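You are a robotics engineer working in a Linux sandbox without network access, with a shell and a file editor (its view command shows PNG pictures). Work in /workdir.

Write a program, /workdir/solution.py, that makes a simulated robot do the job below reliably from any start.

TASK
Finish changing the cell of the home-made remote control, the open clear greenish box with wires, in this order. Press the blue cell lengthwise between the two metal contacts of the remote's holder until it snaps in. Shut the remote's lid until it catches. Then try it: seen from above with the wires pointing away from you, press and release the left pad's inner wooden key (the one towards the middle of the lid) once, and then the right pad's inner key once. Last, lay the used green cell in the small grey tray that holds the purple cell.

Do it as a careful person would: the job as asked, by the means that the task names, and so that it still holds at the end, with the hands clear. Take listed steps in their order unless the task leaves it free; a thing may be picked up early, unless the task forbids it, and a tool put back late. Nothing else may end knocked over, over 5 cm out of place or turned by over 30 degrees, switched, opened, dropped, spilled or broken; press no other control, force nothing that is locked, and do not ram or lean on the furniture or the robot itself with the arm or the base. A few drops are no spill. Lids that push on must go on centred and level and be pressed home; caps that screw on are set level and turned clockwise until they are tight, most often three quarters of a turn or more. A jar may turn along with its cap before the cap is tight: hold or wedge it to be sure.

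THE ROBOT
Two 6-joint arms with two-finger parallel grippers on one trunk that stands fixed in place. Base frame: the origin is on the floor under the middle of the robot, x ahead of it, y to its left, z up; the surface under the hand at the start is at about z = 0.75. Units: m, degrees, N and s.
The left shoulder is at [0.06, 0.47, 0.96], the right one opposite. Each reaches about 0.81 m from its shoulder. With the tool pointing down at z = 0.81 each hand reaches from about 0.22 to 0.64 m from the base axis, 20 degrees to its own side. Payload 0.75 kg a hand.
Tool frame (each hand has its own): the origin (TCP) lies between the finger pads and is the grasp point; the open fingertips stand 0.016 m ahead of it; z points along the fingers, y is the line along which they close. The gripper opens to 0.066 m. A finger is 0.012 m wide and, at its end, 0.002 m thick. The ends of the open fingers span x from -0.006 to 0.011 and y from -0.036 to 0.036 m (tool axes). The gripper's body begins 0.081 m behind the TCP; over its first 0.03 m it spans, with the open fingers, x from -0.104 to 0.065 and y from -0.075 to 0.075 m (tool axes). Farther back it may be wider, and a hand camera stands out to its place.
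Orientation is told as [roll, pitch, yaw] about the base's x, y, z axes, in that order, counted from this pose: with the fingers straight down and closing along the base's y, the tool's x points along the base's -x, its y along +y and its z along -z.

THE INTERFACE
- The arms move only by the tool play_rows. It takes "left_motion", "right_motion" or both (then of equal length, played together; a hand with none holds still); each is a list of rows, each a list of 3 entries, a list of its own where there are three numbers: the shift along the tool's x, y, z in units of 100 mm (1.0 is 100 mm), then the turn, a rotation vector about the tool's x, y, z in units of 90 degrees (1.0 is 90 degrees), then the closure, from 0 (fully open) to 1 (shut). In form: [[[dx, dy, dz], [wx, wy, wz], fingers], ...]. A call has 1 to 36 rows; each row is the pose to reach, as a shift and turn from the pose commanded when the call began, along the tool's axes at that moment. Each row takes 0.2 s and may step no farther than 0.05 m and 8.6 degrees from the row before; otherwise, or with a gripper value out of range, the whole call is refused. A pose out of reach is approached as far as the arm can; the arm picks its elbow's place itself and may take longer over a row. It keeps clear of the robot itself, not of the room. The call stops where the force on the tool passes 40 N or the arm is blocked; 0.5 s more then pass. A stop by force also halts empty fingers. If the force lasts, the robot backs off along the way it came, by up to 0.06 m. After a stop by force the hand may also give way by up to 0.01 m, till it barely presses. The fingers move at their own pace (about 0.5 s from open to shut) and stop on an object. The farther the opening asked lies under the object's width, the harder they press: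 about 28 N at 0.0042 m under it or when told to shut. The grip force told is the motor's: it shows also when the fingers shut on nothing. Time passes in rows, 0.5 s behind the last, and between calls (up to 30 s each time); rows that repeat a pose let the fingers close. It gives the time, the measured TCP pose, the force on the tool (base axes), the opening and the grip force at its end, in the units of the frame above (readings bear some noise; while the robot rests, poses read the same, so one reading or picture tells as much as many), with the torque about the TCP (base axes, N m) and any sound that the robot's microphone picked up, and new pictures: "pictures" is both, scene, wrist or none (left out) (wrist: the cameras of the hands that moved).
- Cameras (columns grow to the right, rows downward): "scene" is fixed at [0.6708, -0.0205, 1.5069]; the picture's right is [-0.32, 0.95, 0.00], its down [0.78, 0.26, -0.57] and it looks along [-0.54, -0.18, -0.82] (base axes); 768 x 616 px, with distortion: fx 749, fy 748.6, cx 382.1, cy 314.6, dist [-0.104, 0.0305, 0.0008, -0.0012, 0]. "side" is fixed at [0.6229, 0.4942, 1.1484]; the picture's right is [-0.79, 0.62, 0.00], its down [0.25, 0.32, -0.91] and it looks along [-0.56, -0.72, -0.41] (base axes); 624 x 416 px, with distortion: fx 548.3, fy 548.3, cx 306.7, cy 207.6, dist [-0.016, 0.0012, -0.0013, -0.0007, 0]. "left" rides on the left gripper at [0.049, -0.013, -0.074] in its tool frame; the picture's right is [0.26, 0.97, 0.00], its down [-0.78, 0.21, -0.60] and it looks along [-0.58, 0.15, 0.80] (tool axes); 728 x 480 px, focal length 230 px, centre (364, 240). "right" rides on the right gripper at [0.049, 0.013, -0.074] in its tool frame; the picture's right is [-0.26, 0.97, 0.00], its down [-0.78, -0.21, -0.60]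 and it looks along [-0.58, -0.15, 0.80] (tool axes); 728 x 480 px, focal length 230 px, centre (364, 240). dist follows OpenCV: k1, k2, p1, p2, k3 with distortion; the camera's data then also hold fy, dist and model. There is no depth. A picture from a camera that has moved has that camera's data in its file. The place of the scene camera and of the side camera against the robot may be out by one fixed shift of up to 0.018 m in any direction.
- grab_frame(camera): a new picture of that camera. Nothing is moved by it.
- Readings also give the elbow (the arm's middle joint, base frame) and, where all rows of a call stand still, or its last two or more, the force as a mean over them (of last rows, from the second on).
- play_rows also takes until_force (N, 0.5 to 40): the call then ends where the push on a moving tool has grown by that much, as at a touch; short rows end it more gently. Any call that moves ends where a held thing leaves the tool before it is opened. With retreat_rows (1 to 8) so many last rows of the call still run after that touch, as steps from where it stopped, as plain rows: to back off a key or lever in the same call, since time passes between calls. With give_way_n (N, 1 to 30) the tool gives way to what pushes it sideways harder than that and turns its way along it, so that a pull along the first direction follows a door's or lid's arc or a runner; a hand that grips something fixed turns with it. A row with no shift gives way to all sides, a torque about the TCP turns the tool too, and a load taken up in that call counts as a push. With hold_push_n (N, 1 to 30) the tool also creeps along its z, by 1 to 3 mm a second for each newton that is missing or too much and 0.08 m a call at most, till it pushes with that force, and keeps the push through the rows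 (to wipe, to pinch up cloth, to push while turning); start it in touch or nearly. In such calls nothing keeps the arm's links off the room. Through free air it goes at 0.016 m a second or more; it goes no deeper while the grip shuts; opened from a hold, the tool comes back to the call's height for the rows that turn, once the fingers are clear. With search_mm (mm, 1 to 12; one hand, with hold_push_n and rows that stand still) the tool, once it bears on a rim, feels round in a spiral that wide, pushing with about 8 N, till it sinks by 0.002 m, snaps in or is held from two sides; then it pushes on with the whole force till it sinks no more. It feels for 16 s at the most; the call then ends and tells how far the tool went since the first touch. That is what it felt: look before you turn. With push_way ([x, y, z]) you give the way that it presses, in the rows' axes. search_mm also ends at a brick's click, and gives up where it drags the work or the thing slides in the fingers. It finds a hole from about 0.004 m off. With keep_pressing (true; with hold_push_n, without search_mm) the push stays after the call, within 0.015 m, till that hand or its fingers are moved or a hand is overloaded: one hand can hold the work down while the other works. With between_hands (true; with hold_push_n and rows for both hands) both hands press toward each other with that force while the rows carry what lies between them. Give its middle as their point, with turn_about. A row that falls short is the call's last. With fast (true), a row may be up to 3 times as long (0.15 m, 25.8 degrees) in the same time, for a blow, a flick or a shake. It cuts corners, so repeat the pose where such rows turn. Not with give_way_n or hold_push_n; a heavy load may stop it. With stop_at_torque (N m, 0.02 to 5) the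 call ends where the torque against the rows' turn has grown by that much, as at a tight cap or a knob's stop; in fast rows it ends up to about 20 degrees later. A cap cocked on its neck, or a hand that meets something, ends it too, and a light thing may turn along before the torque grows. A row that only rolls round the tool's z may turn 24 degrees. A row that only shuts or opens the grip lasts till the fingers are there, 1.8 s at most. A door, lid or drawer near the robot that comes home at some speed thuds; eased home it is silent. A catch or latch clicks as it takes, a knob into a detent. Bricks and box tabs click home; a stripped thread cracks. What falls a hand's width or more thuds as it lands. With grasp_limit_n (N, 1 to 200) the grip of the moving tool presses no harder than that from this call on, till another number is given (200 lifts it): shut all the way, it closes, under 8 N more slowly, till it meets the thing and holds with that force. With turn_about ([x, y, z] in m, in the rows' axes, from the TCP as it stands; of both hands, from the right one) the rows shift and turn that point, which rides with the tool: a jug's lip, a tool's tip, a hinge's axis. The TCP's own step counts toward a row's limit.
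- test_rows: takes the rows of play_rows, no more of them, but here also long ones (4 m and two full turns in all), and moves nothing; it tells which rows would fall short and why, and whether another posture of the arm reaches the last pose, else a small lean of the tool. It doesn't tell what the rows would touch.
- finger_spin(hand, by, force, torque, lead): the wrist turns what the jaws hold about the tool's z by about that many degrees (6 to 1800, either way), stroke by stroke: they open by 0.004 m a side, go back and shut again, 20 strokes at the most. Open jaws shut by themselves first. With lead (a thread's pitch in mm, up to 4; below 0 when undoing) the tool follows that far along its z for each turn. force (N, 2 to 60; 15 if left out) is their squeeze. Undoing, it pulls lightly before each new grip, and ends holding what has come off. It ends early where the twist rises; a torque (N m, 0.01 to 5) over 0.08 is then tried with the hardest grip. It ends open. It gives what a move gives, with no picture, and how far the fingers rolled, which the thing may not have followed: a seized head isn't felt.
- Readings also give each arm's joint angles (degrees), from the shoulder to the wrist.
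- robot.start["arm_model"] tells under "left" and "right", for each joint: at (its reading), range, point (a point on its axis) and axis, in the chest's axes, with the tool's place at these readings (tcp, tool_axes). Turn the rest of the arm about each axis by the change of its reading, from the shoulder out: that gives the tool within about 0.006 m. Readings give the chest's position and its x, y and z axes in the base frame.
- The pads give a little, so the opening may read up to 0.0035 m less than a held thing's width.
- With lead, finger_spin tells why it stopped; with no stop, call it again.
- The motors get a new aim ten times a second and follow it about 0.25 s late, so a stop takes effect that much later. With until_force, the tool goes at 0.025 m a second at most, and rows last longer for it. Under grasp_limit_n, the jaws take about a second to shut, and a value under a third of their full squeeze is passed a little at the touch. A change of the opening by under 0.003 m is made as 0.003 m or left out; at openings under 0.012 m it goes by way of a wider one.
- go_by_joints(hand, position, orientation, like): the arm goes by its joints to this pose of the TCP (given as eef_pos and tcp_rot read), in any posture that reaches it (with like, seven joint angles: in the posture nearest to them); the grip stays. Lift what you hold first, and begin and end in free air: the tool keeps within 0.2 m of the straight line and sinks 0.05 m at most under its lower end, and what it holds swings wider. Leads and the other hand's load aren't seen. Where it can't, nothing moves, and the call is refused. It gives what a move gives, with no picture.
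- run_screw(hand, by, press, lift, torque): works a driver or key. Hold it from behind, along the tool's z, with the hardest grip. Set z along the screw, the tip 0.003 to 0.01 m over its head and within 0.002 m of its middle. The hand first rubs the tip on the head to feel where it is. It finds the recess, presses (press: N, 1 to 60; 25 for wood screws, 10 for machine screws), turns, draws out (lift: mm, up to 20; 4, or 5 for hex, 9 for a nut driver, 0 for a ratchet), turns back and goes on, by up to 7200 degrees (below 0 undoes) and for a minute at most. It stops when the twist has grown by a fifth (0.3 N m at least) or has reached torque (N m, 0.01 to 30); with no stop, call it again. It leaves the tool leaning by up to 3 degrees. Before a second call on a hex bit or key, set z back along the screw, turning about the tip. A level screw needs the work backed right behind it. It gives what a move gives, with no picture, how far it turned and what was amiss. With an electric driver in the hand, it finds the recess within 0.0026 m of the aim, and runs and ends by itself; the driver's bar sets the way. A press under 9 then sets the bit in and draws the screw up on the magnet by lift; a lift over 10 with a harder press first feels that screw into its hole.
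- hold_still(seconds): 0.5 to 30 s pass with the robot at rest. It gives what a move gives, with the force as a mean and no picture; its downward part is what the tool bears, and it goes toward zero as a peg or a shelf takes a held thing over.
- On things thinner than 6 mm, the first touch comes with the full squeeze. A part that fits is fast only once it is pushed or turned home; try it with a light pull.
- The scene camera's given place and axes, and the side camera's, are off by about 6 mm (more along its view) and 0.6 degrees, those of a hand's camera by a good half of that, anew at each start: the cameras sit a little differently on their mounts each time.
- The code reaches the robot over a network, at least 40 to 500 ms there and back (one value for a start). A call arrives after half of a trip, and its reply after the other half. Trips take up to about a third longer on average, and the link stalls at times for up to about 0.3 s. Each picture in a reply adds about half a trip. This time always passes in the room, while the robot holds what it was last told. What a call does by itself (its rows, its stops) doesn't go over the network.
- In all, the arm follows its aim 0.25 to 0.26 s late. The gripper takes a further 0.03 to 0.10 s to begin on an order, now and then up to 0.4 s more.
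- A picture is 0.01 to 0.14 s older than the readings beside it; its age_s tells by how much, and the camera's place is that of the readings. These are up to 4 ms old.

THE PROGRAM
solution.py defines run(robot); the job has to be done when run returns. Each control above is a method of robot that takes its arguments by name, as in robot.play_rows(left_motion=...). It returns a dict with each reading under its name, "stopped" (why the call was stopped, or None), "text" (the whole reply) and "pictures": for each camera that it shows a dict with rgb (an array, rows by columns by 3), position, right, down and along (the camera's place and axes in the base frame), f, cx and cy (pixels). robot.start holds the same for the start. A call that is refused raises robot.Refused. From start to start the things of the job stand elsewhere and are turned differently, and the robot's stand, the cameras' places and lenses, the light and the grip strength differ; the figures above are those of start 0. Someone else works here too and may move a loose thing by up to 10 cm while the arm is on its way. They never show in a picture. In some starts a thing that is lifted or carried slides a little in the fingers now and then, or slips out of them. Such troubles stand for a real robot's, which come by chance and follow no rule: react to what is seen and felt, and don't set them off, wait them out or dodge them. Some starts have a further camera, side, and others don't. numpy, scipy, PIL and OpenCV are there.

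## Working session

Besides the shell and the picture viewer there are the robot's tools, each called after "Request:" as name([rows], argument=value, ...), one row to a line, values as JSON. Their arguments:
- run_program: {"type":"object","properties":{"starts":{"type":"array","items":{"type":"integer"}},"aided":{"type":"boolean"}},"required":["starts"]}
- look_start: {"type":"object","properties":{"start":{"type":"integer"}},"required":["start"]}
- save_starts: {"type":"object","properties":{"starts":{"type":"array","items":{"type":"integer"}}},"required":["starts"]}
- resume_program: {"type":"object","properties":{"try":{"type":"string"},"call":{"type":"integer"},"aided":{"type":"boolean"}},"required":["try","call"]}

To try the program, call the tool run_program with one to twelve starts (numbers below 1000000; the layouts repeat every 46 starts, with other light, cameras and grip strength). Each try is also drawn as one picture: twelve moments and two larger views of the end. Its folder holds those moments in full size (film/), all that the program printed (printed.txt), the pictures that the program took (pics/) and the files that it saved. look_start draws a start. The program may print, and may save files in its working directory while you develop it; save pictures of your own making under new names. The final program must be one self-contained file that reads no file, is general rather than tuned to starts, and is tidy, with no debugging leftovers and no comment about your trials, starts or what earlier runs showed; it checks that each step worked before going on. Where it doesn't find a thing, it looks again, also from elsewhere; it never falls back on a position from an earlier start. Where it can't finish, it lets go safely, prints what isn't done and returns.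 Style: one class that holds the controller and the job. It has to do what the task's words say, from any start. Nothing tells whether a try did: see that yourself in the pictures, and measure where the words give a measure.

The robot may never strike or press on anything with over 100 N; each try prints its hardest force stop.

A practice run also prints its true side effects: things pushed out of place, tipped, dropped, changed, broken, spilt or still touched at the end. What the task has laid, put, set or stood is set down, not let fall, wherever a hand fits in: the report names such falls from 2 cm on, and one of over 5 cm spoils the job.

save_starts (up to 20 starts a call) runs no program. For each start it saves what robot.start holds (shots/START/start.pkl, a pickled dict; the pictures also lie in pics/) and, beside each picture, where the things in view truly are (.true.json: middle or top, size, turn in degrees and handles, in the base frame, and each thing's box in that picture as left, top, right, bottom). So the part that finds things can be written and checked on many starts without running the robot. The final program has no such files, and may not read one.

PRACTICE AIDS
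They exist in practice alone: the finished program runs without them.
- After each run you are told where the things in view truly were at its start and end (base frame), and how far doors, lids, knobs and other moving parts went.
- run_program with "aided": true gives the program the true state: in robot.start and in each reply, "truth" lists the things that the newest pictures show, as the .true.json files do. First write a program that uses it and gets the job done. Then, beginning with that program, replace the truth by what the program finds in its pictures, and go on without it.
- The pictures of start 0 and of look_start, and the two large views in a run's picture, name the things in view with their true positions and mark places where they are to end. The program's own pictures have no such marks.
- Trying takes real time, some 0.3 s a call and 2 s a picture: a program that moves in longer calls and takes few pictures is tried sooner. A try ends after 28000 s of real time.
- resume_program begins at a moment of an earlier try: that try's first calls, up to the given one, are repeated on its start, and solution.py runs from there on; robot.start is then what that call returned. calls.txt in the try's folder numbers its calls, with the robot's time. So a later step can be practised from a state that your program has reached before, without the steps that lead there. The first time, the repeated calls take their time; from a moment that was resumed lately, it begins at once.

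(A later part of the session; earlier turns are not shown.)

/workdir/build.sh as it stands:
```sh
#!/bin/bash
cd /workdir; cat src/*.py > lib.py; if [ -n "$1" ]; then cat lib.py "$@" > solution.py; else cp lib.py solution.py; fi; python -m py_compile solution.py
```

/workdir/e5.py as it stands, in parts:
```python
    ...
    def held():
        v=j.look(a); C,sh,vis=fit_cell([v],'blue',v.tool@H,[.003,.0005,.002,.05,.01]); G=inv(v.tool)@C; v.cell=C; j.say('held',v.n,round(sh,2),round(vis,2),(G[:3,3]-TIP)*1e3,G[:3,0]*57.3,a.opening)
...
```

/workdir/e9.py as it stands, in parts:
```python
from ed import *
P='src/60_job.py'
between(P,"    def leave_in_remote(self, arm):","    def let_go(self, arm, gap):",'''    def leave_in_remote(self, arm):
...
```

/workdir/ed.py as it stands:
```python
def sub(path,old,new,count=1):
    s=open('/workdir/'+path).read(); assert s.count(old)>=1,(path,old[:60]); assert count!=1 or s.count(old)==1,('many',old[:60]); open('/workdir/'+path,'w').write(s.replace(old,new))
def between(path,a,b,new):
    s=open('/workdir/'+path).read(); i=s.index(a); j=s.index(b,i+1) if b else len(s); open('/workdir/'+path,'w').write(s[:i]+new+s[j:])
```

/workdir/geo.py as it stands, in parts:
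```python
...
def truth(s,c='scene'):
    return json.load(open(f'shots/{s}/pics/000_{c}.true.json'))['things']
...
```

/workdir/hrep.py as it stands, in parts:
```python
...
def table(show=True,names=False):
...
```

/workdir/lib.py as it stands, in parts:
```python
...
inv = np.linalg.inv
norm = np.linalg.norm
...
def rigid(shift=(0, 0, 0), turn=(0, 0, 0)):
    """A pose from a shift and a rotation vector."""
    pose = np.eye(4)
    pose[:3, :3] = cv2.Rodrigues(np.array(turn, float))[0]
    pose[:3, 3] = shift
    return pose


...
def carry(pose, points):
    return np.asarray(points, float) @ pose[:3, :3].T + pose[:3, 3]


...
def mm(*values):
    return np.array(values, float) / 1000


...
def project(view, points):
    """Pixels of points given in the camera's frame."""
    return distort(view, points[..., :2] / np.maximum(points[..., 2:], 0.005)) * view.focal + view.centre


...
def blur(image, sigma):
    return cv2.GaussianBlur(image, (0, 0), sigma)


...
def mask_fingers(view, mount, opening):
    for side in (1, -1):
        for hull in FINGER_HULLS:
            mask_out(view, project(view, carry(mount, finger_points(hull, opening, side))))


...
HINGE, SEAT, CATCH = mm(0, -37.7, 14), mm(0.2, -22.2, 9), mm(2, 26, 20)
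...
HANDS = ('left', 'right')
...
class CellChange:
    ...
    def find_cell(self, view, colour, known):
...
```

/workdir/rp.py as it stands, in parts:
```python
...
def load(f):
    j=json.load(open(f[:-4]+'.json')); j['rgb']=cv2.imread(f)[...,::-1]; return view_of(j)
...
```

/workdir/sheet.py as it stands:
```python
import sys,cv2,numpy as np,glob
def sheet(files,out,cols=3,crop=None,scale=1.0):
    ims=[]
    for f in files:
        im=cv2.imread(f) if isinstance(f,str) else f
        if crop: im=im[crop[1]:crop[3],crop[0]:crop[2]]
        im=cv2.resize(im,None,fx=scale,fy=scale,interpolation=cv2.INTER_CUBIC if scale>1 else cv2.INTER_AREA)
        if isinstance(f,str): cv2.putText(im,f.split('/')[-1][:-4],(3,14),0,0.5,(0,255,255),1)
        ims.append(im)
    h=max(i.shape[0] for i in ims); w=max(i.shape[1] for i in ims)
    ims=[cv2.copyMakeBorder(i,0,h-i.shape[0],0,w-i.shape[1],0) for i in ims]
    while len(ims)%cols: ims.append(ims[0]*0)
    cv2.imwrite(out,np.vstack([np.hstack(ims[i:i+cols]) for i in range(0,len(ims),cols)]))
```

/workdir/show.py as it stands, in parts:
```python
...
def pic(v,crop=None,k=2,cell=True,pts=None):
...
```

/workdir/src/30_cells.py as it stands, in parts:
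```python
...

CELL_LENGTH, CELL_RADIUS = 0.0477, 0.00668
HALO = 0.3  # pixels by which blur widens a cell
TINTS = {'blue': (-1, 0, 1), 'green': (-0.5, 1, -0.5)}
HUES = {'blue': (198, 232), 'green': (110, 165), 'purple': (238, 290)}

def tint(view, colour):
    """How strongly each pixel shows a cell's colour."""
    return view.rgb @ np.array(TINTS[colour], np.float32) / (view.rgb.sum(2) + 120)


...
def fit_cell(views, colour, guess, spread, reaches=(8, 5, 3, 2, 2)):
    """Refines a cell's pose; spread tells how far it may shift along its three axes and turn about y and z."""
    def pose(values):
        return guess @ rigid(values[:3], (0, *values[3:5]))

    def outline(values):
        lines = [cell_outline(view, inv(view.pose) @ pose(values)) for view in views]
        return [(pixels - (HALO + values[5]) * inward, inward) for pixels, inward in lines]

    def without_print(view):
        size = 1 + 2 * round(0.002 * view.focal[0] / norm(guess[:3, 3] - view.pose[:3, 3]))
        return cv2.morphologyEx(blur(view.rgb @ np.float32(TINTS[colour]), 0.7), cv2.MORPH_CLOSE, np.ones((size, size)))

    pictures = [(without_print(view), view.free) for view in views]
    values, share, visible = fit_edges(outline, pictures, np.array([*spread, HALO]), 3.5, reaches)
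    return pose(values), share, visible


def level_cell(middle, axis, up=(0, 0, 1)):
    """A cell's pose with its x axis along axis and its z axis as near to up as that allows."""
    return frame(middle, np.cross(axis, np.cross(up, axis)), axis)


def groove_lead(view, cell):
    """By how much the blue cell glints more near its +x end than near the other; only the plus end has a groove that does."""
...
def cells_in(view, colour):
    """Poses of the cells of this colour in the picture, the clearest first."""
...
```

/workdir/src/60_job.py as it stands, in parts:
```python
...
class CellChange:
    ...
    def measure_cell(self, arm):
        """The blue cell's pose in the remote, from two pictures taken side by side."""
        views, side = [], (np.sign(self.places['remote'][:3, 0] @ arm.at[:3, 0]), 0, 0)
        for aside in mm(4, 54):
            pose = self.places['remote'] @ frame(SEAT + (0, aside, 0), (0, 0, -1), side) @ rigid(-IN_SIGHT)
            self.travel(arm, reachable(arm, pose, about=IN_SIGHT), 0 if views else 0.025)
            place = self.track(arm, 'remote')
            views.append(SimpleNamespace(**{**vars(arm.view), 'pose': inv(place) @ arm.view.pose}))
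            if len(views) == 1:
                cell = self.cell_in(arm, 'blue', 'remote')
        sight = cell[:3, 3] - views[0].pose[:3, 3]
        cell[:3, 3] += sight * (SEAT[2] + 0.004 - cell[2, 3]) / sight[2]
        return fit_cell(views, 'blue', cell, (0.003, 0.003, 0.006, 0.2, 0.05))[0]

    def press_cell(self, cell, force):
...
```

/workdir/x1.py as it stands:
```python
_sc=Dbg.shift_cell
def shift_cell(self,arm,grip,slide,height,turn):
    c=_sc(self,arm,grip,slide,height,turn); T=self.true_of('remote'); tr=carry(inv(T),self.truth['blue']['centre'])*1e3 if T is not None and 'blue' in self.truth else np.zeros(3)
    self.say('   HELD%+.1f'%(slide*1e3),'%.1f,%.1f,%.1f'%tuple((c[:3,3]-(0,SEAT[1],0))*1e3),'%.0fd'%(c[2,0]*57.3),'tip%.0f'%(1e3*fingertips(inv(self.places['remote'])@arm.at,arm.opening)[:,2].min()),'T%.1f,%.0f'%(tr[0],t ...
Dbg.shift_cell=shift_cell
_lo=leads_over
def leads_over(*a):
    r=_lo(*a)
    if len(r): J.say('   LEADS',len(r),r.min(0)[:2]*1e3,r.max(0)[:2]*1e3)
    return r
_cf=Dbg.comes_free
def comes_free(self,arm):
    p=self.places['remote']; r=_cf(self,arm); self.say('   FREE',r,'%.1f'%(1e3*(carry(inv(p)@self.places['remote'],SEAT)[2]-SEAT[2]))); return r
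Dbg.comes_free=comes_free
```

```bash
cd /workdir && python - <<'E'
from ed import sub
p='src/30_cells.py'
sub(p,"0.0477, 0.00668","0.0478, 0.0067")
sub(p,"np.array([*spread, HALO])","np.array([*spread, HALO / 2])")
E
./build.sh dbg.py x1.py; cat > reg.py <<'E'
import lib,lib_old,pickle,glob,sys
from lib import *
from multiprocessing import Pool
np.set_printoptions(precision=2,suppress=True,linewidth=200)
def dec(v,refree=False):
    w=SimpleNamespace(**vars(v))
    if v.rgb.ndim<3: w.rgb=cv2.imdecode(v.rgb,-1); w.free=cv2.imdecode(v.free,-1)
    w.rgb=w.rgb.astype(np.float32); w.free=w.free.astype(np.float32)
    if refree: w.free[:]=1; mask_fingers(w,v.mount,v.opening)
    return w
def one(f):
    P=pickle.load(open(f,'rb'))['pics']; out=[]; name=f[5:8]+'_'+f[14:].split('/')[0]
    M=(lib_old,lib); J=[object.__new__(m.CellChange) for m in M]
    for i,v in enumerate(P):
        for c in ('blue','green'):
            if c in v.found:
                w=dec(v); k=v.known.get(c); r=[j.find_cell(w,c,k) for j in J]
                sh=[m.fit_cell([w],c,v.found[c],(0.004,0.004,0.007,0.06,0.1))[1] for m in M]
                g=[m.groove_lead(w,x*1) if x is not None else 0 for m,x in zip(M,r)] if c=='blue' and v.tag in('inspect','find_plus_end') and v.cam in HANDS else (0,0)
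                if r[0] is not None and r[1] is not None and r[0][:3,0]@r[1][:3,0]<0: g=(g[0],-g[1])
                out.append(('find',name,v.n,c,v.tag,v.cam,[x is not None for x in r],sh,(r[1][:3,3]-r[0][:3,3])*1e3 if all(x is not None for x in r) else None,g))
        if getattr(v,'held',None) and hasattr(v,'inhand') and i%3==0:
            w=dec(v,True); c=v.held['colour']; r=[m.fit_cell([w],c,v.tool@v.held['taken'],(0.003,0.0007,0.0015,0.06,0.01)) for m in M]
            out.append(('held',name,v.n,c,v.tag,v.cam,[1,1],[x[1] for x in r],(inv(v.tool)@r[1][0]-inv(v.tool)@r[0][0])[:3,3]*1e3,(0,0)))
        if i and 'blue' in P[i-1].found and 'remote' in P[i-1].found and 'remote' in v.found and v.tag=='' and 'blue' in v.truth:
            views=[SimpleNamespace(**{**vars(dec(u)),'pose':inv(u.found['remote'])@u.pose}) for u in (P[i-1],v)]; R=[]
            for m,j in zip(M,J):
                cell=j.find_cell(dec(P[i-1]),'blue',P[i-1].known.get('blue'))
                if cell is None: break
                cell=inv(P[i-1].found['remote'])@cell; sight=cell[:3,3]-views[0].pose[:3,3]; cell[:3,3]+=sight*(SEAT[2]+0.004-cell[2,3])/sight[2]
                cell,s,_=m.fit_cell(views,'blue',cell,(0.003,0.003,0.006,0.2,0.05)); R.append((*cell[:3,3]*1e3,cell[2,0]*57.3,s))
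            r=v.truth['remote control']; T=rigid([*r['centre'][:2],r['foot_top_z'][0]],[0,0,np.radians(r['yaw'])])
            if len(R)==2: out.append(('meas',name,v.n,np.array(R),carry(inv(T),np.array(v.truth['blue']['centre']))*1e3,r['tilt']))
    return out
if __name__=='__main__':
    F=[f for f in sorted(glob.glob('runs/0[5-9]*/log.pkl')) if int(f[5:8])>=68]
    pickle.dump(sum(Pool(2).map(one,F,1),[]),open('reg.pkl','wb'))
E
export OMP_NUM_THREADS=1 OPENBLAS_NUM_THREADS=1; time timeout 570 python reg.py; cat > reg2.py <<'E'
import pickle,numpy as np
np.set_printoptions(precision=2,suppress=True,linewidth=200)
O=pickle.load(open('reg.pkl','rb')); G={}
for o in O:
    if o[0]!='meas': G.setdefault((o[0],o[3],o[4] if o[0]=='find' else '',o[5] if o[5] in('scene','side') else 'hand'),[]).append(o)
for k,a in sorted(G.items()):
    f=np.array([o[6] for o in a]); s=np.array([o[7] for o in a]); d=np.array([o[8] for o in a if o[8] is not None])
    print(k,len(a),'found',f.sum(0),'share med',np.median(s,0),'p5',np.percentile(s,5,axis=0),'d med',np.median(d,0),'p95',np.percentile(np.linalg.norm(d,axis=1),95).round(1))
g=np.array([o[9] for o in O if o[0]=='find' and o[9][0]!=0]); print('groove',len(g),'flip',[(x.round(2)) for x in g if x[0]*x[1]<0],'abs med',np.median(abs(g),0),'low',(abs(g)<.1).sum(0))
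M=[o for o in O if o[0]=='meas' and o[5]<1]; E=np.array([o[3][:,:3]-o[4] for o in M]); print('meas',len(M),'mean',E.mean(0).tolist().__repr__()[:0],E.mean(0),'std',E.std(0))
for o in M:
    if abs(o[3][0,3]-o[3][1,3])>2.5 or o[4][2]<10.2 or np.abs(o[3][1,:3]-o[4]).max()>2: print(o[1],o[2],o[3].round(1).tolist(),o[4].round(1))
E
python reg2.py
```

```text
('find', 'blue', '', 'hand') 177 found [177 177] share med [1. 1.] p5 [0.87 0.93] d med [ 0.01  0.01 -0.87] p95 3.0
('find', 'blue', 'find_plus_end', 'hand') 25 found [25 25] share med [1. 1.] p5 [0.48 0.42] d med [ 0.14 -0.03  0.03] p95 6.8
('find', 'blue', 'inspect', 'hand') 176 found [176 175] share med [1. 1.] p5 [0.81 0.82] d med [-0.04 -0.4   0.9 ] p95 3.5
('find', 'blue', 'pick', 'hand') 752 found [752 752] share med [0.93 1.  ] p5 [0.76 0.85] d med [0.01 0.01 0.4 ] p95 4.0
('find', 'blue', 'survey', 'hand') 5 found [5 3] share med [0.74 0.81] p5 [0.69 0.71] d med [0.04 0.97 1.7 ] p95 5.2
('find', 'blue', 'survey', 'scene') 116 found [116 114] share med [0.98 1.  ] p5 [0.77 0.7 ] d med [ 0.02  0.13 -0.25] p95 4.7
('find', 'blue', 'survey', 'side') 17 found [17 17] share med [0.85 0.87] p5 [0.71 0.6 ] d med [ 0.43  0.89 -0.59] p95 2.5
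('find', 'green', '', 'hand') 117 found [117 117] share med [0.89 0.98] p5 [0.79 0.87] d med [-0.03 -0.6   0.94] p95 3.4
('find', 'green', 'inspect', 'hand') 142 found [142 142] share med [0.98 1.  ] p5 [0.88 0.91] d med [-0.2   0.07  1.18] p95 3.9
('find', 'green', 'pick', 'hand') 552 found [552 550] share med [0.93 1.  ] p5 [0.65 0.77] d med [-0.04  0.15  0.73] p95 3.2
('find', 'green', 'survey', 'hand') 1 found [1 1] share med [0.98 0.96] p5 [0.98 0.96] d med [ 3.75 -0.18  1.3 ] p95 4.0
('find', 'green', 'survey', 'scene') 112 found [112 111] share med [0.98 1.  ] p5 [0.79 0.88] d med [ 0.01  0.03 -0.39] p95 4.5
('find', 'green', 'survey', 'side') 11 found [11 11] share med [0.98 1.  ] p5 [0.75 0.74] d med [-0.35 -0.63 -0.48] p95 2.9
('held', 'blue', '', 'hand') 810 found [810 810] share med [0.88 1.  ] p5 [0.72 0.82] d med [-0.13  0.    0.37] p95 2.7
('held', 'green', '', 'hand') 279 found [279 279] share med [0.81 0.96] p5 [0.63 0.83] d med [ 0.93 -0.   -0.11] p95 2.2
groove 196 flip [array([-0.1 ,  0.26]), array([-0.  ,  0.19]), array([-0.03,  0.15]), array([-0.02,  0.14]), array([-0.07,  0.26]), array([ 0.  , -0.08]), array([-0.07,  0.27]), array([-0.01,  0.06])] abs med [0.23 0.22] low [26 19]
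meas 154 mean  [[-0.07 -0.32 -0.71]
 [-0.24 -0.34 -0.85]] std [[0.71 0.45 0.51]
 [1.15 0.45 0.39]]
071_147 88 [[-0.1, -22.4, 9.6, 1.6, 0.9], [-0.1, -22.4, 9.6, 1.1, 0.9]] [  0.3 -22.1  10. ]
074_139 40 [[-0.2, -22.1, 10.0, 0.1, 1.0], [-0.2, -22.1, 9.9, -0.1, 1.0]] [ -0.5 -21.6  10. ]
074_143 29 [[-0.0, -22.3, 9.7, -0.0, 1.0], [-0.0, -22.3, 9.5, 0.3, 1.0]] [ -0.3 -21.3  10. ]
075_163 125 [[-7.3, -23.2, 14.2, -14.2, 1.0], [-16.5, -23.3, 14.5, 10.1, 0.4]] [ -6.3 -23.2  15. ]
076_165 43 [[0.1, -22.2, 9.9, 1.8, 1.0], [0.1, -22.2, 9.8, 1.6, 1.0]] [  0.7 -21.4  10. ]
076_166 57 [[-1.1, -21.7, 13.2, 17.7, 0.8], [-0.3, -21.7, 13.2, 15.1, 0.9]] [  0.1 -21.6  14. ]
076_166 62 [[-0.8, -21.7, 13.2, 16.5, 0.9], [-0.2, -21.6, 13.1, 13.7, 0.9]] [  0.2 -21.1  14. ]
077_167 35 [[2.2, -22.7, 13.5, -4.9, 0.7], [-0.5, -22.5, 13.7, 0.2, 1.0]] [ -0.2 -22.   15. ]
077_184 32 [[0.0, -22.3, 9.7, 1.0, 1.0], [0.0, -22.3, 9.6, 1.1, 1.0]] [  0.7 -21.5  10. ]
077_185 31 [[2.4, -22.2, 13.1, -5.5, 0.8], [-0.4, -22.2, 13.6, -1.7, 1.0]] [ -0.7 -21.9  15. ]
080_213 62 [[1.2, -22.3, 13.7, -2.0, 0.9], [-0.3, -22.4, 13.8, 1.8, 1.0]] [  0.6 -22.   15. ]
081_515 42 [[-0.1, -22.2, 10.1, 0.9, 1.0], [-0.1, -22.2, 10.0, 0.9, 1.0]] [ -0.2 -21.1  10. ]
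088_650 58 [[1.0, -23.0, 14.0, -7.3, 0.9], [-0.5, -23.0, 14.1, -3.6, 0.9]] [  0.1 -22.5  15. ]
088_669 83 [[0.5, -23.0, 13.6, 0.6, 0.9], [-7.0, -22.5, 14.1, 6.6, 0.5]] [  0.6 -22.4  15. ]
real	1m57.555s
user	3m46.288s
sys	0m4.369s
```

```bash
cd /workdir && cat > v1.py <<'E'
from reg import *
from show import pic
from sheet import sheet
ims=[]
for run,n in (('075_start163',125),('088_start669',83)):
    P=pickle.load(open(f'runs/{run}/log.pkl','rb'))['pics']; a,b=dec(P[n-1]),dec(P[n]); j=object.__new__(CellChange)
    k=a.known['blue']; c0=j.find_cell(a,'blue',k); print('known',carry(inv(a.found['remote']),k[:3,3])*1e3,'first',carry(inv(a.found['remote']),c0[:3,3])*1e3,'old',carry(inv(a.found['remote']),a.found['blue'][:3,3])*1e3)
    lv=level_cell(k[:3,3],k[:3,0]*(1,1,0)); print(fit_cell([a],'blue',lv,(0.004,0.004,0.007,0.06,0.1))[1:],lib_old.fit_cell([a],'blue',lv,(0.004,0.004,0.007,0.06,0.1))[1:],len(cells_in(a,'blue')),len(lib_old.cells_in(a,'blue')))
    views=[SimpleNamespace(**{**vars(u),'pose':inv(u.found['remote'])@u.pose}) for u in (a,b)]
    cell=inv(a.found['remote'])@c0; sight=cell[:3,3]-views[0].pose[:3,3]; cell[:3,3]+=sight*(SEAT[2]+0.004-cell[2,3])/sight[2]; print(cell[:3,3]*1e3)
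    cell=fit_cell(views,'blue',cell,(0.003,0.003,0.006,0.2,0.05))[0]
    for u,C in ((a,c0),(a,a.found['remote']@cell),(b,b.found['remote']@cell)):
        w=SimpleNamespace(**{**vars(u),'found':{'blue':C}}); c=project(w,carry(inv(w.pose),C[:3,3][None]))[0].astype(int)
        ims.append(pic(w,(c[0]-55,c[1]-55,c[0]+55,c[1]+55),3.6))
sheet(ims,'v/a.png',3)
E
python v1.py
```

```text
known [-13.7 -23.9  20.5] first [-17.1 -23.9  17.2] old [-18.8 -24.4  19. ]
(np.float64(0.7291666666666666), np.float64(1.0)) (np.float64(0.693344779636549), np.float64(1.0)) 1 1
[-14.2 -22.7  13. ]
known [  0.1 -28.1   9.6] first [ -6.3 -22.9  15. ] old [ -7.4 -23.7  18.5]
(np.float64(0.44619516531626385), np.float64(1.0)) (np.float64(0.38766894133194635), np.float64(1.0)) 1 1
[ -5.3 -22.4  13. ]
```

View /workdir/v/a.png

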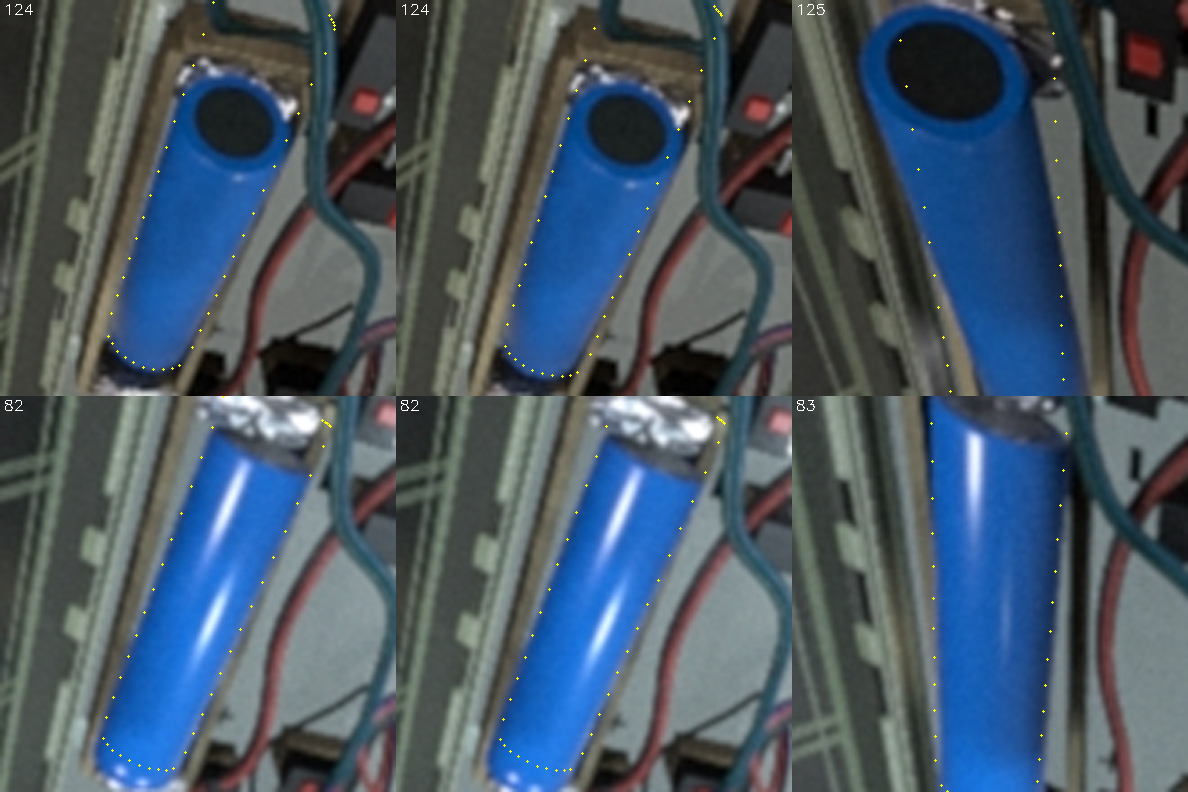

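```bash
cd /workdir && grep -n "TINTS\|tint(" src/*.py; python - <<'E'
from ed import sub
p='src/30_cells.py'
sub(p,"TINTS = {'blue': (-1, 0, 1), 'green': (-0.5, 1, -0.5)}","TINTS = {'blue': [(-1, 0, 1), (0, -2, 2)], 'green': [(-0.5, 1, -0.5)]}  # the least of these sums of red, green and blue counts")
sub(p,'''def tint(view, colour):
    """How strongly each pixel shows a cell's colour."""
    return view.rgb @ np.array(TINTS[colour], np.float32) / (view.rgb.sum(2) + 120)
''','''def colouring(view, colour):
    return np.min([view.rgb @ weights for weights in np.float32(TINTS[colour])], axis=0)


def tint(view, colour):
    """How strongly each pixel shows a cell's colour, whatever its brightness."""
    return colouring(view, colour) / (view.rgb.sum(2) + 120)
''')
sub(p,"blur(view.rgb @ np.float32(TINTS[colour]), 0.7)","blur(colouring(view, colour), 0.7)")
E
./build.sh dbg.py x1.py; export OMP_NUM_THREADS=1 OPENBLAS_NUM_THREADS=1; python -c "
from hrep import *
table()"; python reg.py; python reg2.py
```

```text
src/30_cells.py:5:TINTS = {'blue': (-1, 0, 1), 'green': (-0.5, 1, -0.5)}
src/30_cells.py:9:def tint(view, colour):
src/30_cells.py:11:    return view.rgb @ np.array(TINTS[colour], np.float32) / (view.rgb.sum(2) + 120)
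src/30_cells.py:16:    patches = (blur(tint(view, colour), 1.0) > 0.12).astype(np.uint8)
src/30_cells.py:71:        return cv2.morphologyEx(blur(view.rgb @ np.float32(TINTS[colour]), 0.7), cv2.MORPH_CLOSE, np.ones((size, size)))
src/30_cells.py:92:    sleeve = sample(tint(view, 'blue') * view.free, pixels) > 0.15
src/30_cells.py:100:    tints = {name: blur(tint(view, name), 1.0) for name in TINTS}
 -40..-19 |n 2 x  1.2~0.3 z -0.2~0.1 |n 8 x -1.3~0.5 z -0.3~0.3
 -19..-8  |n 6 x -0.1~0.4 z -0.8~0.2 |n 5 x -1.1~0.5 z -0.5~0.2
  -8..3   |n46 x  0.2~0.5 z -0.8~0.6 |n24 x -0.7~0.3 z -0.4~0.5
   3..10  |n 9 x  0.3~0.4 z -1.0~0.5 |n 5 x -0.7~0.3 z -0.1~0.4
  10..40  |n18 x -0.1~0.4 z -0.1~0.4 |n 8 x -1.0~0.2 z  0.4~0.4
std x 0.71 z 0.59; mean x -0.24 z -0.48; max 2.1 1.7
    058_75:-2.3,-0.2 079_307:1.5,-0.1
('find', 'blue', '', 'hand') 177 found [177 177] share med [1. 1.] p5 [0.87 0.93] d med [ 0.    0.   -0.69] p95 4.1
('find', 'blue', 'find_plus_end', 'hand') 25 found [25 24] share med [1. 1.] p5 [0.48 0.42] d med [ 0.13 -0.02 -0.04] p95 6.9
('find', 'blue', 'inspect', 'hand') 176 found [176 176] share med [1. 1.] p5 [0.81 0.79] d med [-0.04 -0.4   0.91] p95 3.9
('find', 'blue', 'pick', 'hand') 752 found [752 752] share med [0.93 1.  ] p5 [0.76 0.85] d med [0.01 0.01 0.45] p95 3.8
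('find', 'blue', 'survey', 'hand') 5 found [5 4] share med [0.74 0.81] p5 [0.69 0.7 ] d med [-0.45  1.46  3.51] p95 6.2
('find', 'blue', 'survey', 'scene') 116 found [116 114] share med [0.98 1.  ] p5 [0.77 0.74] d med [ 0.02  0.13 -0.06] p95 4.6
('find', 'blue', 'survey', 'side') 17 found [17 17] share med [0.85 0.88] p5 [0.71 0.55] d med [-0.38 -0.12 -0.54] p95 3.6
('find', 'green', '', 'hand') 117 found [117 117] share med [0.89 0.98] p5 [0.79 0.87] d med [-0.03 -0.6   0.94] p95 3.4
('find', 'green', 'inspect', 'hand') 142 found [142 142] share med [0.98 1.  ] p5 [0.88 0.91] d med [-0.2   0.07  1.17] p95 3.9
('find', 'green', 'pick', 'hand') 552 found [552 550] share med [0.93 1.  ] p5 [0.65 0.77] d med [-0.04  0.15  0.73] p95 3.2
('find', 'green', 'survey', 'hand') 1 found [1 1] share med [0.98 0.96] p5 [0.98 0.96] d med [ 3.75 -0.18  1.3 ] p95 4.0
('find', 'green', 'survey', 'scene') 112 found [112 111] share med [0.98 1.  ] p5 [0.79 0.88] d med [ 0.01  0.03 -0.39] p95 4.5
('find', 'green', 'survey', 'side') 11 found [11 11] share med [0.98 1.  ] p5 [0.75 0.74] d med [-0.35 -0.63 -0.48] p95 2.9
('held', 'blue', '', 'hand') 810 found [810 810] share med [0.88 1.  ] p5 [0.72 0.83] d med [-0.07  0.02  0.16] p95 3.3
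('held', 'green', '', 'hand') 279 found [279 279] share med [0.81 0.96] p5 [0.63 0.83] d med [ 0.93 -0.   -0.11] p95 2.2
groove 196 flip [array([-0.1 ,  0.26], dtype=float32), array([-0.  ,  0.19], dtype=float32), array([-0.03,  0.15], dtype=float32), array([-0.02,  0.14], dtype=float32), array([-0.07,  0.26], dtype=float32), array([ 0.  , -0.08], dtype=float32), array([-0.07,  0.27], dtype=float32), array([-0.01,  0.06], dtype=float32)] abs med [0.23 0.22] low [26 21]
meas 154 mean  [[-0.07 -0.32 -0.71]
 [-0.19 -0.32 -0.89]] std [[0.71 0.45 0.51]
 [0.98 0.45 0.4 ]]
068_83 29 [[0.5, -22.7, 13.9, -5.2, 0.9], [-0.3, -22.6, 13.9, -2.7, 1.0]] [  0.1 -21.6  15. ]
071_147 88 [[-0.1, -22.4, 9.6, 1.6, 0.9], [-0.1, -22.4, 9.4, 1.7, 1.0]] [  0.3 -22.1  10. ]
074_139 40 [[-0.2, -22.1, 10.0, 0.1, 1.0], [-0.2, -22.1, 10.0, -1.0, 1.0]] [ -0.5 -21.6  10. ]
074_143 29 [[-0.0, -22.3, 9.7, -0.0, 1.0], [-0.1, -22.4, 9.4, 0.3, 1.0]] [ -0.3 -21.3  10. ]
075_163 125 [[-7.3, -23.2, 14.2, -14.2, 1.0], [-16.5, -23.3, 14.3, 9.6, 0.4]] [ -6.3 -23.2  15. ]
076_165 43 [[0.1, -22.2, 9.9, 1.8, 1.0], [0.1, -22.2, 9.8, 2.0, 1.0]] [  0.7 -21.4  10. ]
076_166 57 [[-1.1, -21.7, 13.2, 17.7, 0.8], [-0.2, -21.6, 13.3, 15.0, 0.9]] [  0.1 -21.6  14. ]
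076_166 62 [[-0.8, -21.7, 13.2, 16.5, 0.9], [-0.2, -21.6, 12.8, 13.2, 0.9]] [  0.2 -21.1  14. ]
076_205 36 [[-1.1, -22.4, 13.7, 3.5, 0.9], [-0.0, -22.4, 13.7, 1.0, 1.0]] [ -0.1 -22.1  15. ]
077_167 35 [[2.2, -22.7, 13.5, -4.9, 0.7], [-0.6, -22.5, 13.9, 0.5, 1.0]] [ -0.2 -22.   15. ]
077_184 32 [[0.0, -22.3, 9.7, 1.0, 1.0], [0.1, -22.3, 9.7, 1.4, 1.0]] [  0.7 -21.5  10. ]
077_185 31 [[2.4, -22.2, 13.1, -5.5, 0.8], [-0.5, -22.3, 13.6, -1.5, 1.0]] [ -0.7 -21.9  15. ]
079_399 66 [[-0.1, -22.5, 9.7, 1.0, 0.9], [-0.0, -22.4, 9.8, -3.9, 0.9]] [ -0.1 -22.2  11. ]
080_213 62 [[1.2, -22.3, 13.7, -2.0, 0.9], [-0.4, -22.4, 13.7, 2.1, 1.0]] [  0.6 -22.   15. ]
081_515 42 [[-0.1, -22.2, 10.1, 0.9, 1.0], [-0.1, -22.2, 10.0, 1.3, 0.9]] [ -0.2 -21.1  10. ]
088_645 59 [[0.6, -22.2, 13.1, -0.6, 0.9], [0.1, -22.2, 12.9, 0.7, 1.0]] [  0.7 -21.5  15. ]
088_650 58 [[1.0, -23.0, 14.0, -7.3, 0.9], [-0.6, -23.0, 14.2, -3.4, 0.9]] [  0.1 -22.5  15. ]
```

```bash
cd /workdir && cat > v1.py <<'E'
from reg import *
from show import pic
from sheet import sheet
O=pickle.load(open('reg.pkl','rb')); ims=[]
for o in O:
    if o[0]=='find' and (not o[6][1] or o[9][0]*o[9][1]<0):
        v=dec(pickle.load(open(f'runs/{o[1][:4]}start{o[1][4:]}/log.pkl','rb'))['pics'][o[2]]); C=v.found[o[3]]; t=v.truth.get(o[3])
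        ax=np.array([np.cos(np.radians(t['yaw'])),np.sin(np.radians(t['yaw'])),0]); old=object.__new__(lib_old.CellChange).find_cell(v,o[3],v.known.get(o[3]))
        print(o[1:6],o[6],np.round(o[7],2),'groove x truth',np.round(np.array(o[9])*np.sign(old[:3,0]@ax),2),'off',(C[:3,3]-t['centre'])*1e3)
        if not o[6][1]:
            c=project(v,carry(inv(v.pose),C[:3,3][None]))[0].astype(int); im=pic(v,(c[0]-55,c[1]-55,c[0]+55,c[1]+55),3); cv2.putText(im,o[1],(3,30),0,.5,(255,255,255),1); ims.append(im)
sheet(ims,'v/a.png',4)
E
python v1.py
```

```text
('074_140', 7, 'blue', 'inspect', 'right') [True, True] [1. 1.] groove x truth [-0.1  0.3] off [ -2.8  -2.8 -10.9]
('074_142', 7, 'blue', 'inspect', 'right') [True, True] [0.9 1. ] groove x truth [-0.   0.2] off [-2.   1.3 -3.2]
('075_159', 8, 'blue', 'inspect', 'right') [True, True] [1. 1.] groove x truth [-0.   0.1] off [11.7  5.3 -6.1]
('076_204', 7, 'blue', 'survey', 'scene') [True, False] [0.6 0.6] groove x truth [-0. -0.] off [ 8.5 34.5 -5.2]
('077_167', 7, 'blue', 'inspect', 'right') [True, True] [1. 1.] groove x truth [-0.   0.1] off [-4.1 14.2  1.6]
('077_170', 12, 'blue', 'find_plus_end', 'left') [True, False] [0.3 0.3] groove x truth [-0. -0.] off [423.6 421.3  -2.3]
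('077_184', 57, 'green', 'survey', 'scene') [True, False] [0.8 0.7] groove x truth [-0. -0.] off [15.9 19.9 -3.2]
('078_195', 7, 'blue', 'inspect', 'right') [True, True] [1. 1.] groove x truth [-0.1  0.3] off [ 2.2  6.6 -3.7]
('078_197', 56, 'green', 'pick', 'left') [True, False] [0.8 0.8] groove x truth [0. 0.] off [2.9 5.8 2.1]
('079_445', 37, 'blue', 'survey', 'right') [True, False] [0.7 0.7] groove x truth [-0. -0.] off [ 12.  -15.2   3. ]
('079_445', 102, 'blue', 'find_plus_end', 'right') [True, True] [0.5 0.5] groove x truth [ 0.  -0.1] off [ 2.6  8.1 -3.3]
('080_202', 7, 'blue', 'inspect', 'right') [True, True] [1. 1.] groove x truth [-0.1  0.3] off [-2.3  5.4 -1.7]
('080_210', 8, 'blue', 'inspect', 'right') [True, True] [1. 1.] groove x truth [-0.   0.1] off [-4.6 -7.1 -4.9]
('080_210', 67, 'green', 'pick', 'left') [True, False] [0.4 0.4] groove x truth [0. 0.] off [-1.1 10.7  2.9]
('081_210', 6, 'blue', 'survey', 'scene') [True, False] [0.7 0.8] groove x truth [0. 0.] off [  1.3 -22.   -2.7]
```

View /workdir/v/a.png

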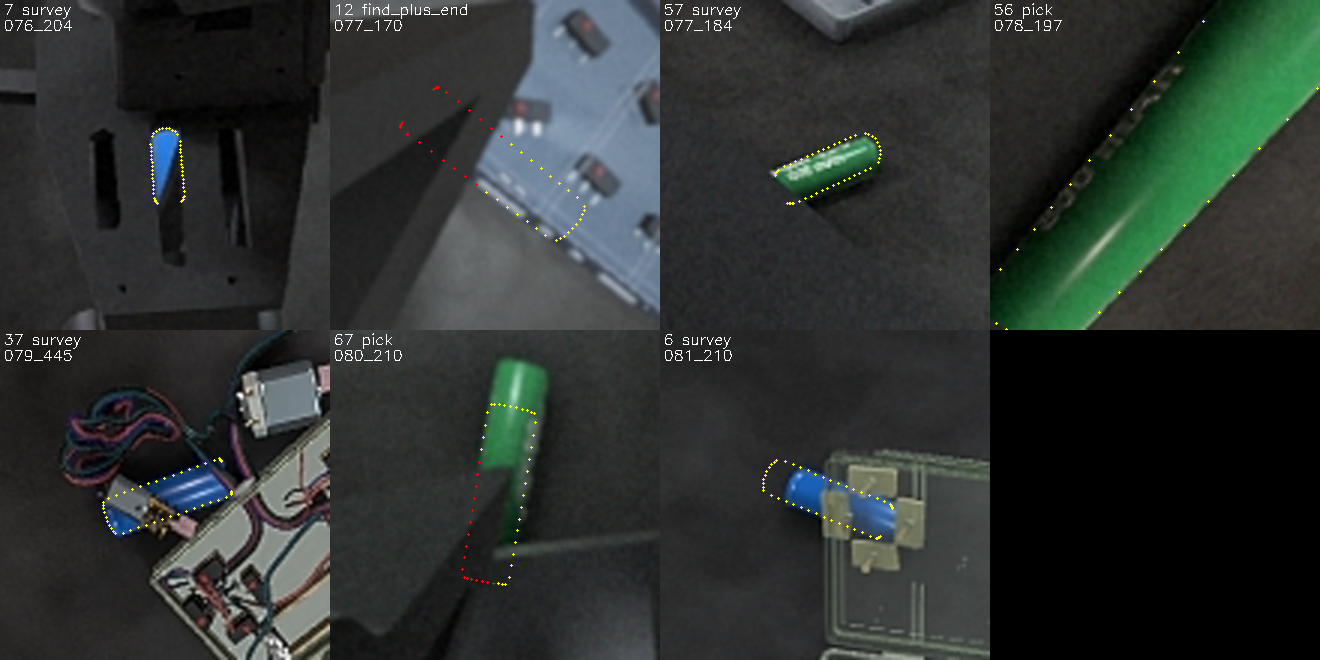

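```bash
cd /workdir && cat > basin.py <<'E'
from reg import *
def one(f):
    P=pickle.load(open(f,'rb'))['pics']; out=[]; rng=np.random.default_rng(len(P)); M=(lib_old,lib); J=[object.__new__(m.CellChange) for m in M]
    for v in P:
        for c in ('blue','green'):
            if c in v.found and v.tag in('pick','') and v.n%2:
                w=dec(v); ref,s,_=fit_cell([w],c,v.found[c],(0.004,0.004,0.007,0.06,0.1))
                if s<0.85: continue
                for size in (0.003,0.006):
                    k=ref@rigid(rng.normal(0,size,3),(0,0,rng.normal(0,0.04))); e=[]
                    for j in J:
                        r=j.find_cell(w,c,k); e.append(99 if r is None else 1e3*norm(r[:3,3]-ref[:3,3]))
                    out.append((c=='blue',size,*e))
    return out
if __name__=='__main__':
    F=[f for f in sorted(glob.glob('runs/0[5-9]*/log.pkl')) if int(f[5:8])>=74]
    R=np.array(sum(Pool(2).map(one,F,1),[]))
    for b in (1,0):
        for s in (0.003,0.006):
            a=R[(R[:,0]==b)&(R[:,1]==s)][:,2:]; print('blue' if b else 'green',s,len(a),'lost',(a==99).sum(0),'>8',(a>8).sum(0),'>5',(a>5).sum(0),'med',np.median(a,0))
E
export OMP_NUM_THREADS=1 OPENBLAS_NUM_THREADS=1; time python basin.py; python - <<'E'
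from reg import *
v=dec(pickle.load(open('runs/078_start197/log.pkl','rb'))['pics'][56]); k=v.known['green']; print(carry(inv(v.found['green']),k[:3,3])*1e3)
lv=level_cell(k[:3,3],k[:3,0]*(1,1,0))
for m in (lib_old,lib):
    r=m.fit_cell([v],'green',lv,(0.004,0.004,0.007,0.06,0.1)); print(carry(inv(v.found['green']),r[0][:3,3])*1e3,r[1:],len(m.cells_in(v,'green')))
E
```

```text
blue 0.003 385 lost [0 0] >8 [5 3] >5 [19  5] med [1.11 0.25]
blue 0.006 385 lost [3 1] >8 [18 10] >5 [39 24] med [1.1  0.25]
green 0.003 250 lost [0 0] >8 [1 0] >5 [7 0] med [1.46 0.32]
green 0.006 250 lost [0 0] >8 [1 4] >5 [10  9] med [1.75 0.32]
[-28.86  99.6   -2.91]
[-28.86  99.6   -2.91] (np.float64(0.0), np.float64(1.0)) 1
[-28.86  99.6   -2.91] (np.float64(0.0), np.float64(0.9791666666666666)) 0
real	0m43.336s
user	1m21.097s
sys	0m3.655s
```

```bash
cd /workdir && python - <<'E'
from ed import sub
sub('src/30_cells.py',"0.0478, 0.0067","0.0478, 0.00675")
sub('src/30_cells.py',"""TINTS = {'blue': [(-1, 0, 1), (0, -2, 2)], 'green': [(-0.5, 1, -0.5)]}  # the least of these sums of red, green and blue counts""","""TINTS = {'blue': [(-1, 0, 1), (0, -2, 2)], 'green': [(-0.5, 1, -0.5)]}""")
sub('src/30_cells.py','''def colouring(view, colour):
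''','''def colouring(view, colour):
    """The least of a colour's weighted sums of red, green and blue, for each pixel."""
''')
sub('src/60_job.py',"""        return fit_cell(views, 'blue', cell, (0.003, 0.003, 0.006, 0.2, 0.05))[0]
""","""        fits = [fit_cell(views, 'blue', cell @ rigid((slide, 0, 0)), (0.003, 0.003, 0.006, 0.2, 0.05)) for slide in mm(0, -7, 7)]
        return max(fits, key=lambda fit: round(fit[1], 1))[0]
""")
sub('reg.py',"cell,s,_=m.fit_cell(views,'blue',cell,(0.003,0.003,0.006,0.2,0.05));","cell,s,_=max([m.fit_cell(views,'blue',cell@rigid((sl,0,0)),(0.003,0.003,0.006,0.2,0.05)) for sl in (mm(0,-7,7) if m is lib else (0,))],key=lambda f:round(f[1],1));")
E
./build.sh dbg.py x1.py; export OMP_NUM_THREADS=1 OPENBLAS_NUM_THREADS=1; python -c "
from hrep import *
table()"; python reg.py; python reg2.py | sed -n '/^meas/,$p'
```

```text
 -40..-19 |n 2 x  0.9~0.2 z -0.4~0.1 |n 8 x -0.9~0.4 z -0.5~0.3
 -19..-8  |n 6 x -0.4~0.3 z -1.1~0.2 |n 5 x -0.7~0.5 z -0.7~0.3
  -8..3   |n46 x  0.1~0.6 z -1.1~0.6 |n24 x -0.6~0.3 z -0.7~0.5
   3..10  |n 9 x  0.3~0.4 z -1.2~0.5 |n 5 x -0.6~0.3 z -0.4~0.4
  10..40  |n18 x -0.0~0.4 z -0.3~0.4 |n 8 x -1.0~0.2 z  0.2~0.4
std x 0.63 z 0.62; mean x -0.25 z -0.74; max 1.6 1.8
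    071_99:-0.8,1.1
meas 154 mean  [[-0.07 -0.32 -0.71]
 [-0.13 -0.33 -0.93]] std [[0.71 0.45 0.51]
 [0.54 0.45 0.4 ]]
071_147 88 [[-0.1, -22.4, 9.6, 1.6, 0.9], [-0.1, -22.4, 9.4, 1.5, 1.0]] [  0.3 -22.1  10. ]
074_139 40 [[-0.2, -22.1, 10.0, 0.1, 1.0], [-0.2, -22.1, 10.0, -0.9, 1.0]] [ -0.5 -21.6  10. ]
074_143 29 [[-0.0, -22.3, 9.7, -0.0, 1.0], [-0.0, -22.4, 9.4, 0.3, 1.0]] [ -0.3 -21.3  10. ]
076_165 43 [[0.1, -22.2, 9.9, 1.8, 1.0], [0.1, -22.3, 9.8, 1.8, 1.0]] [  0.7 -21.4  10. ]
076_166 57 [[-1.1, -21.7, 13.2, 17.7, 0.8], [-0.3, -21.6, 13.1, 15.0, 0.9]] [  0.1 -21.6  14. ]
076_166 62 [[-0.8, -21.7, 13.2, 16.5, 0.9], [-0.2, -21.6, 12.8, 13.0, 1.0]] [  0.2 -21.1  14. ]
077_167 35 [[2.2, -22.7, 13.5, -4.9, 0.7], [-0.6, -22.5, 13.8, 0.5, 1.0]] [ -0.2 -22.   15. ]
077_184 32 [[0.0, -22.3, 9.7, 1.0, 1.0], [0.1, -22.3, 9.6, 1.2, 1.0]] [  0.7 -21.5  10. ]
077_185 31 [[2.4, -22.2, 13.1, -5.5, 0.8], [-0.4, -22.2, 13.5, -1.6, 1.0]] [ -0.7 -21.9  15. ]
080_213 62 [[1.2, -22.3, 13.7, -2.0, 0.9], [-0.4, -22.4, 13.6, 2.0, 1.0]] [  0.6 -22.   15. ]
081_515 42 [[-0.1, -22.2, 10.1, 0.9, 1.0], [-0.1, -22.2, 9.9, 1.2, 0.9]] [ -0.2 -21.1  10. ]
088_645 59 [[0.6, -22.2, 13.1, -0.6, 0.9], [0.1, -22.2, 12.9, 0.7, 1.0]] [  0.7 -21.5  15. ]
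088_650 58 [[1.0, -23.0, 14.0, -7.3, 0.9], [-0.5, -23.0, 14.1, -3.5, 0.9]] [  0.1 -22.5  15. ]
```

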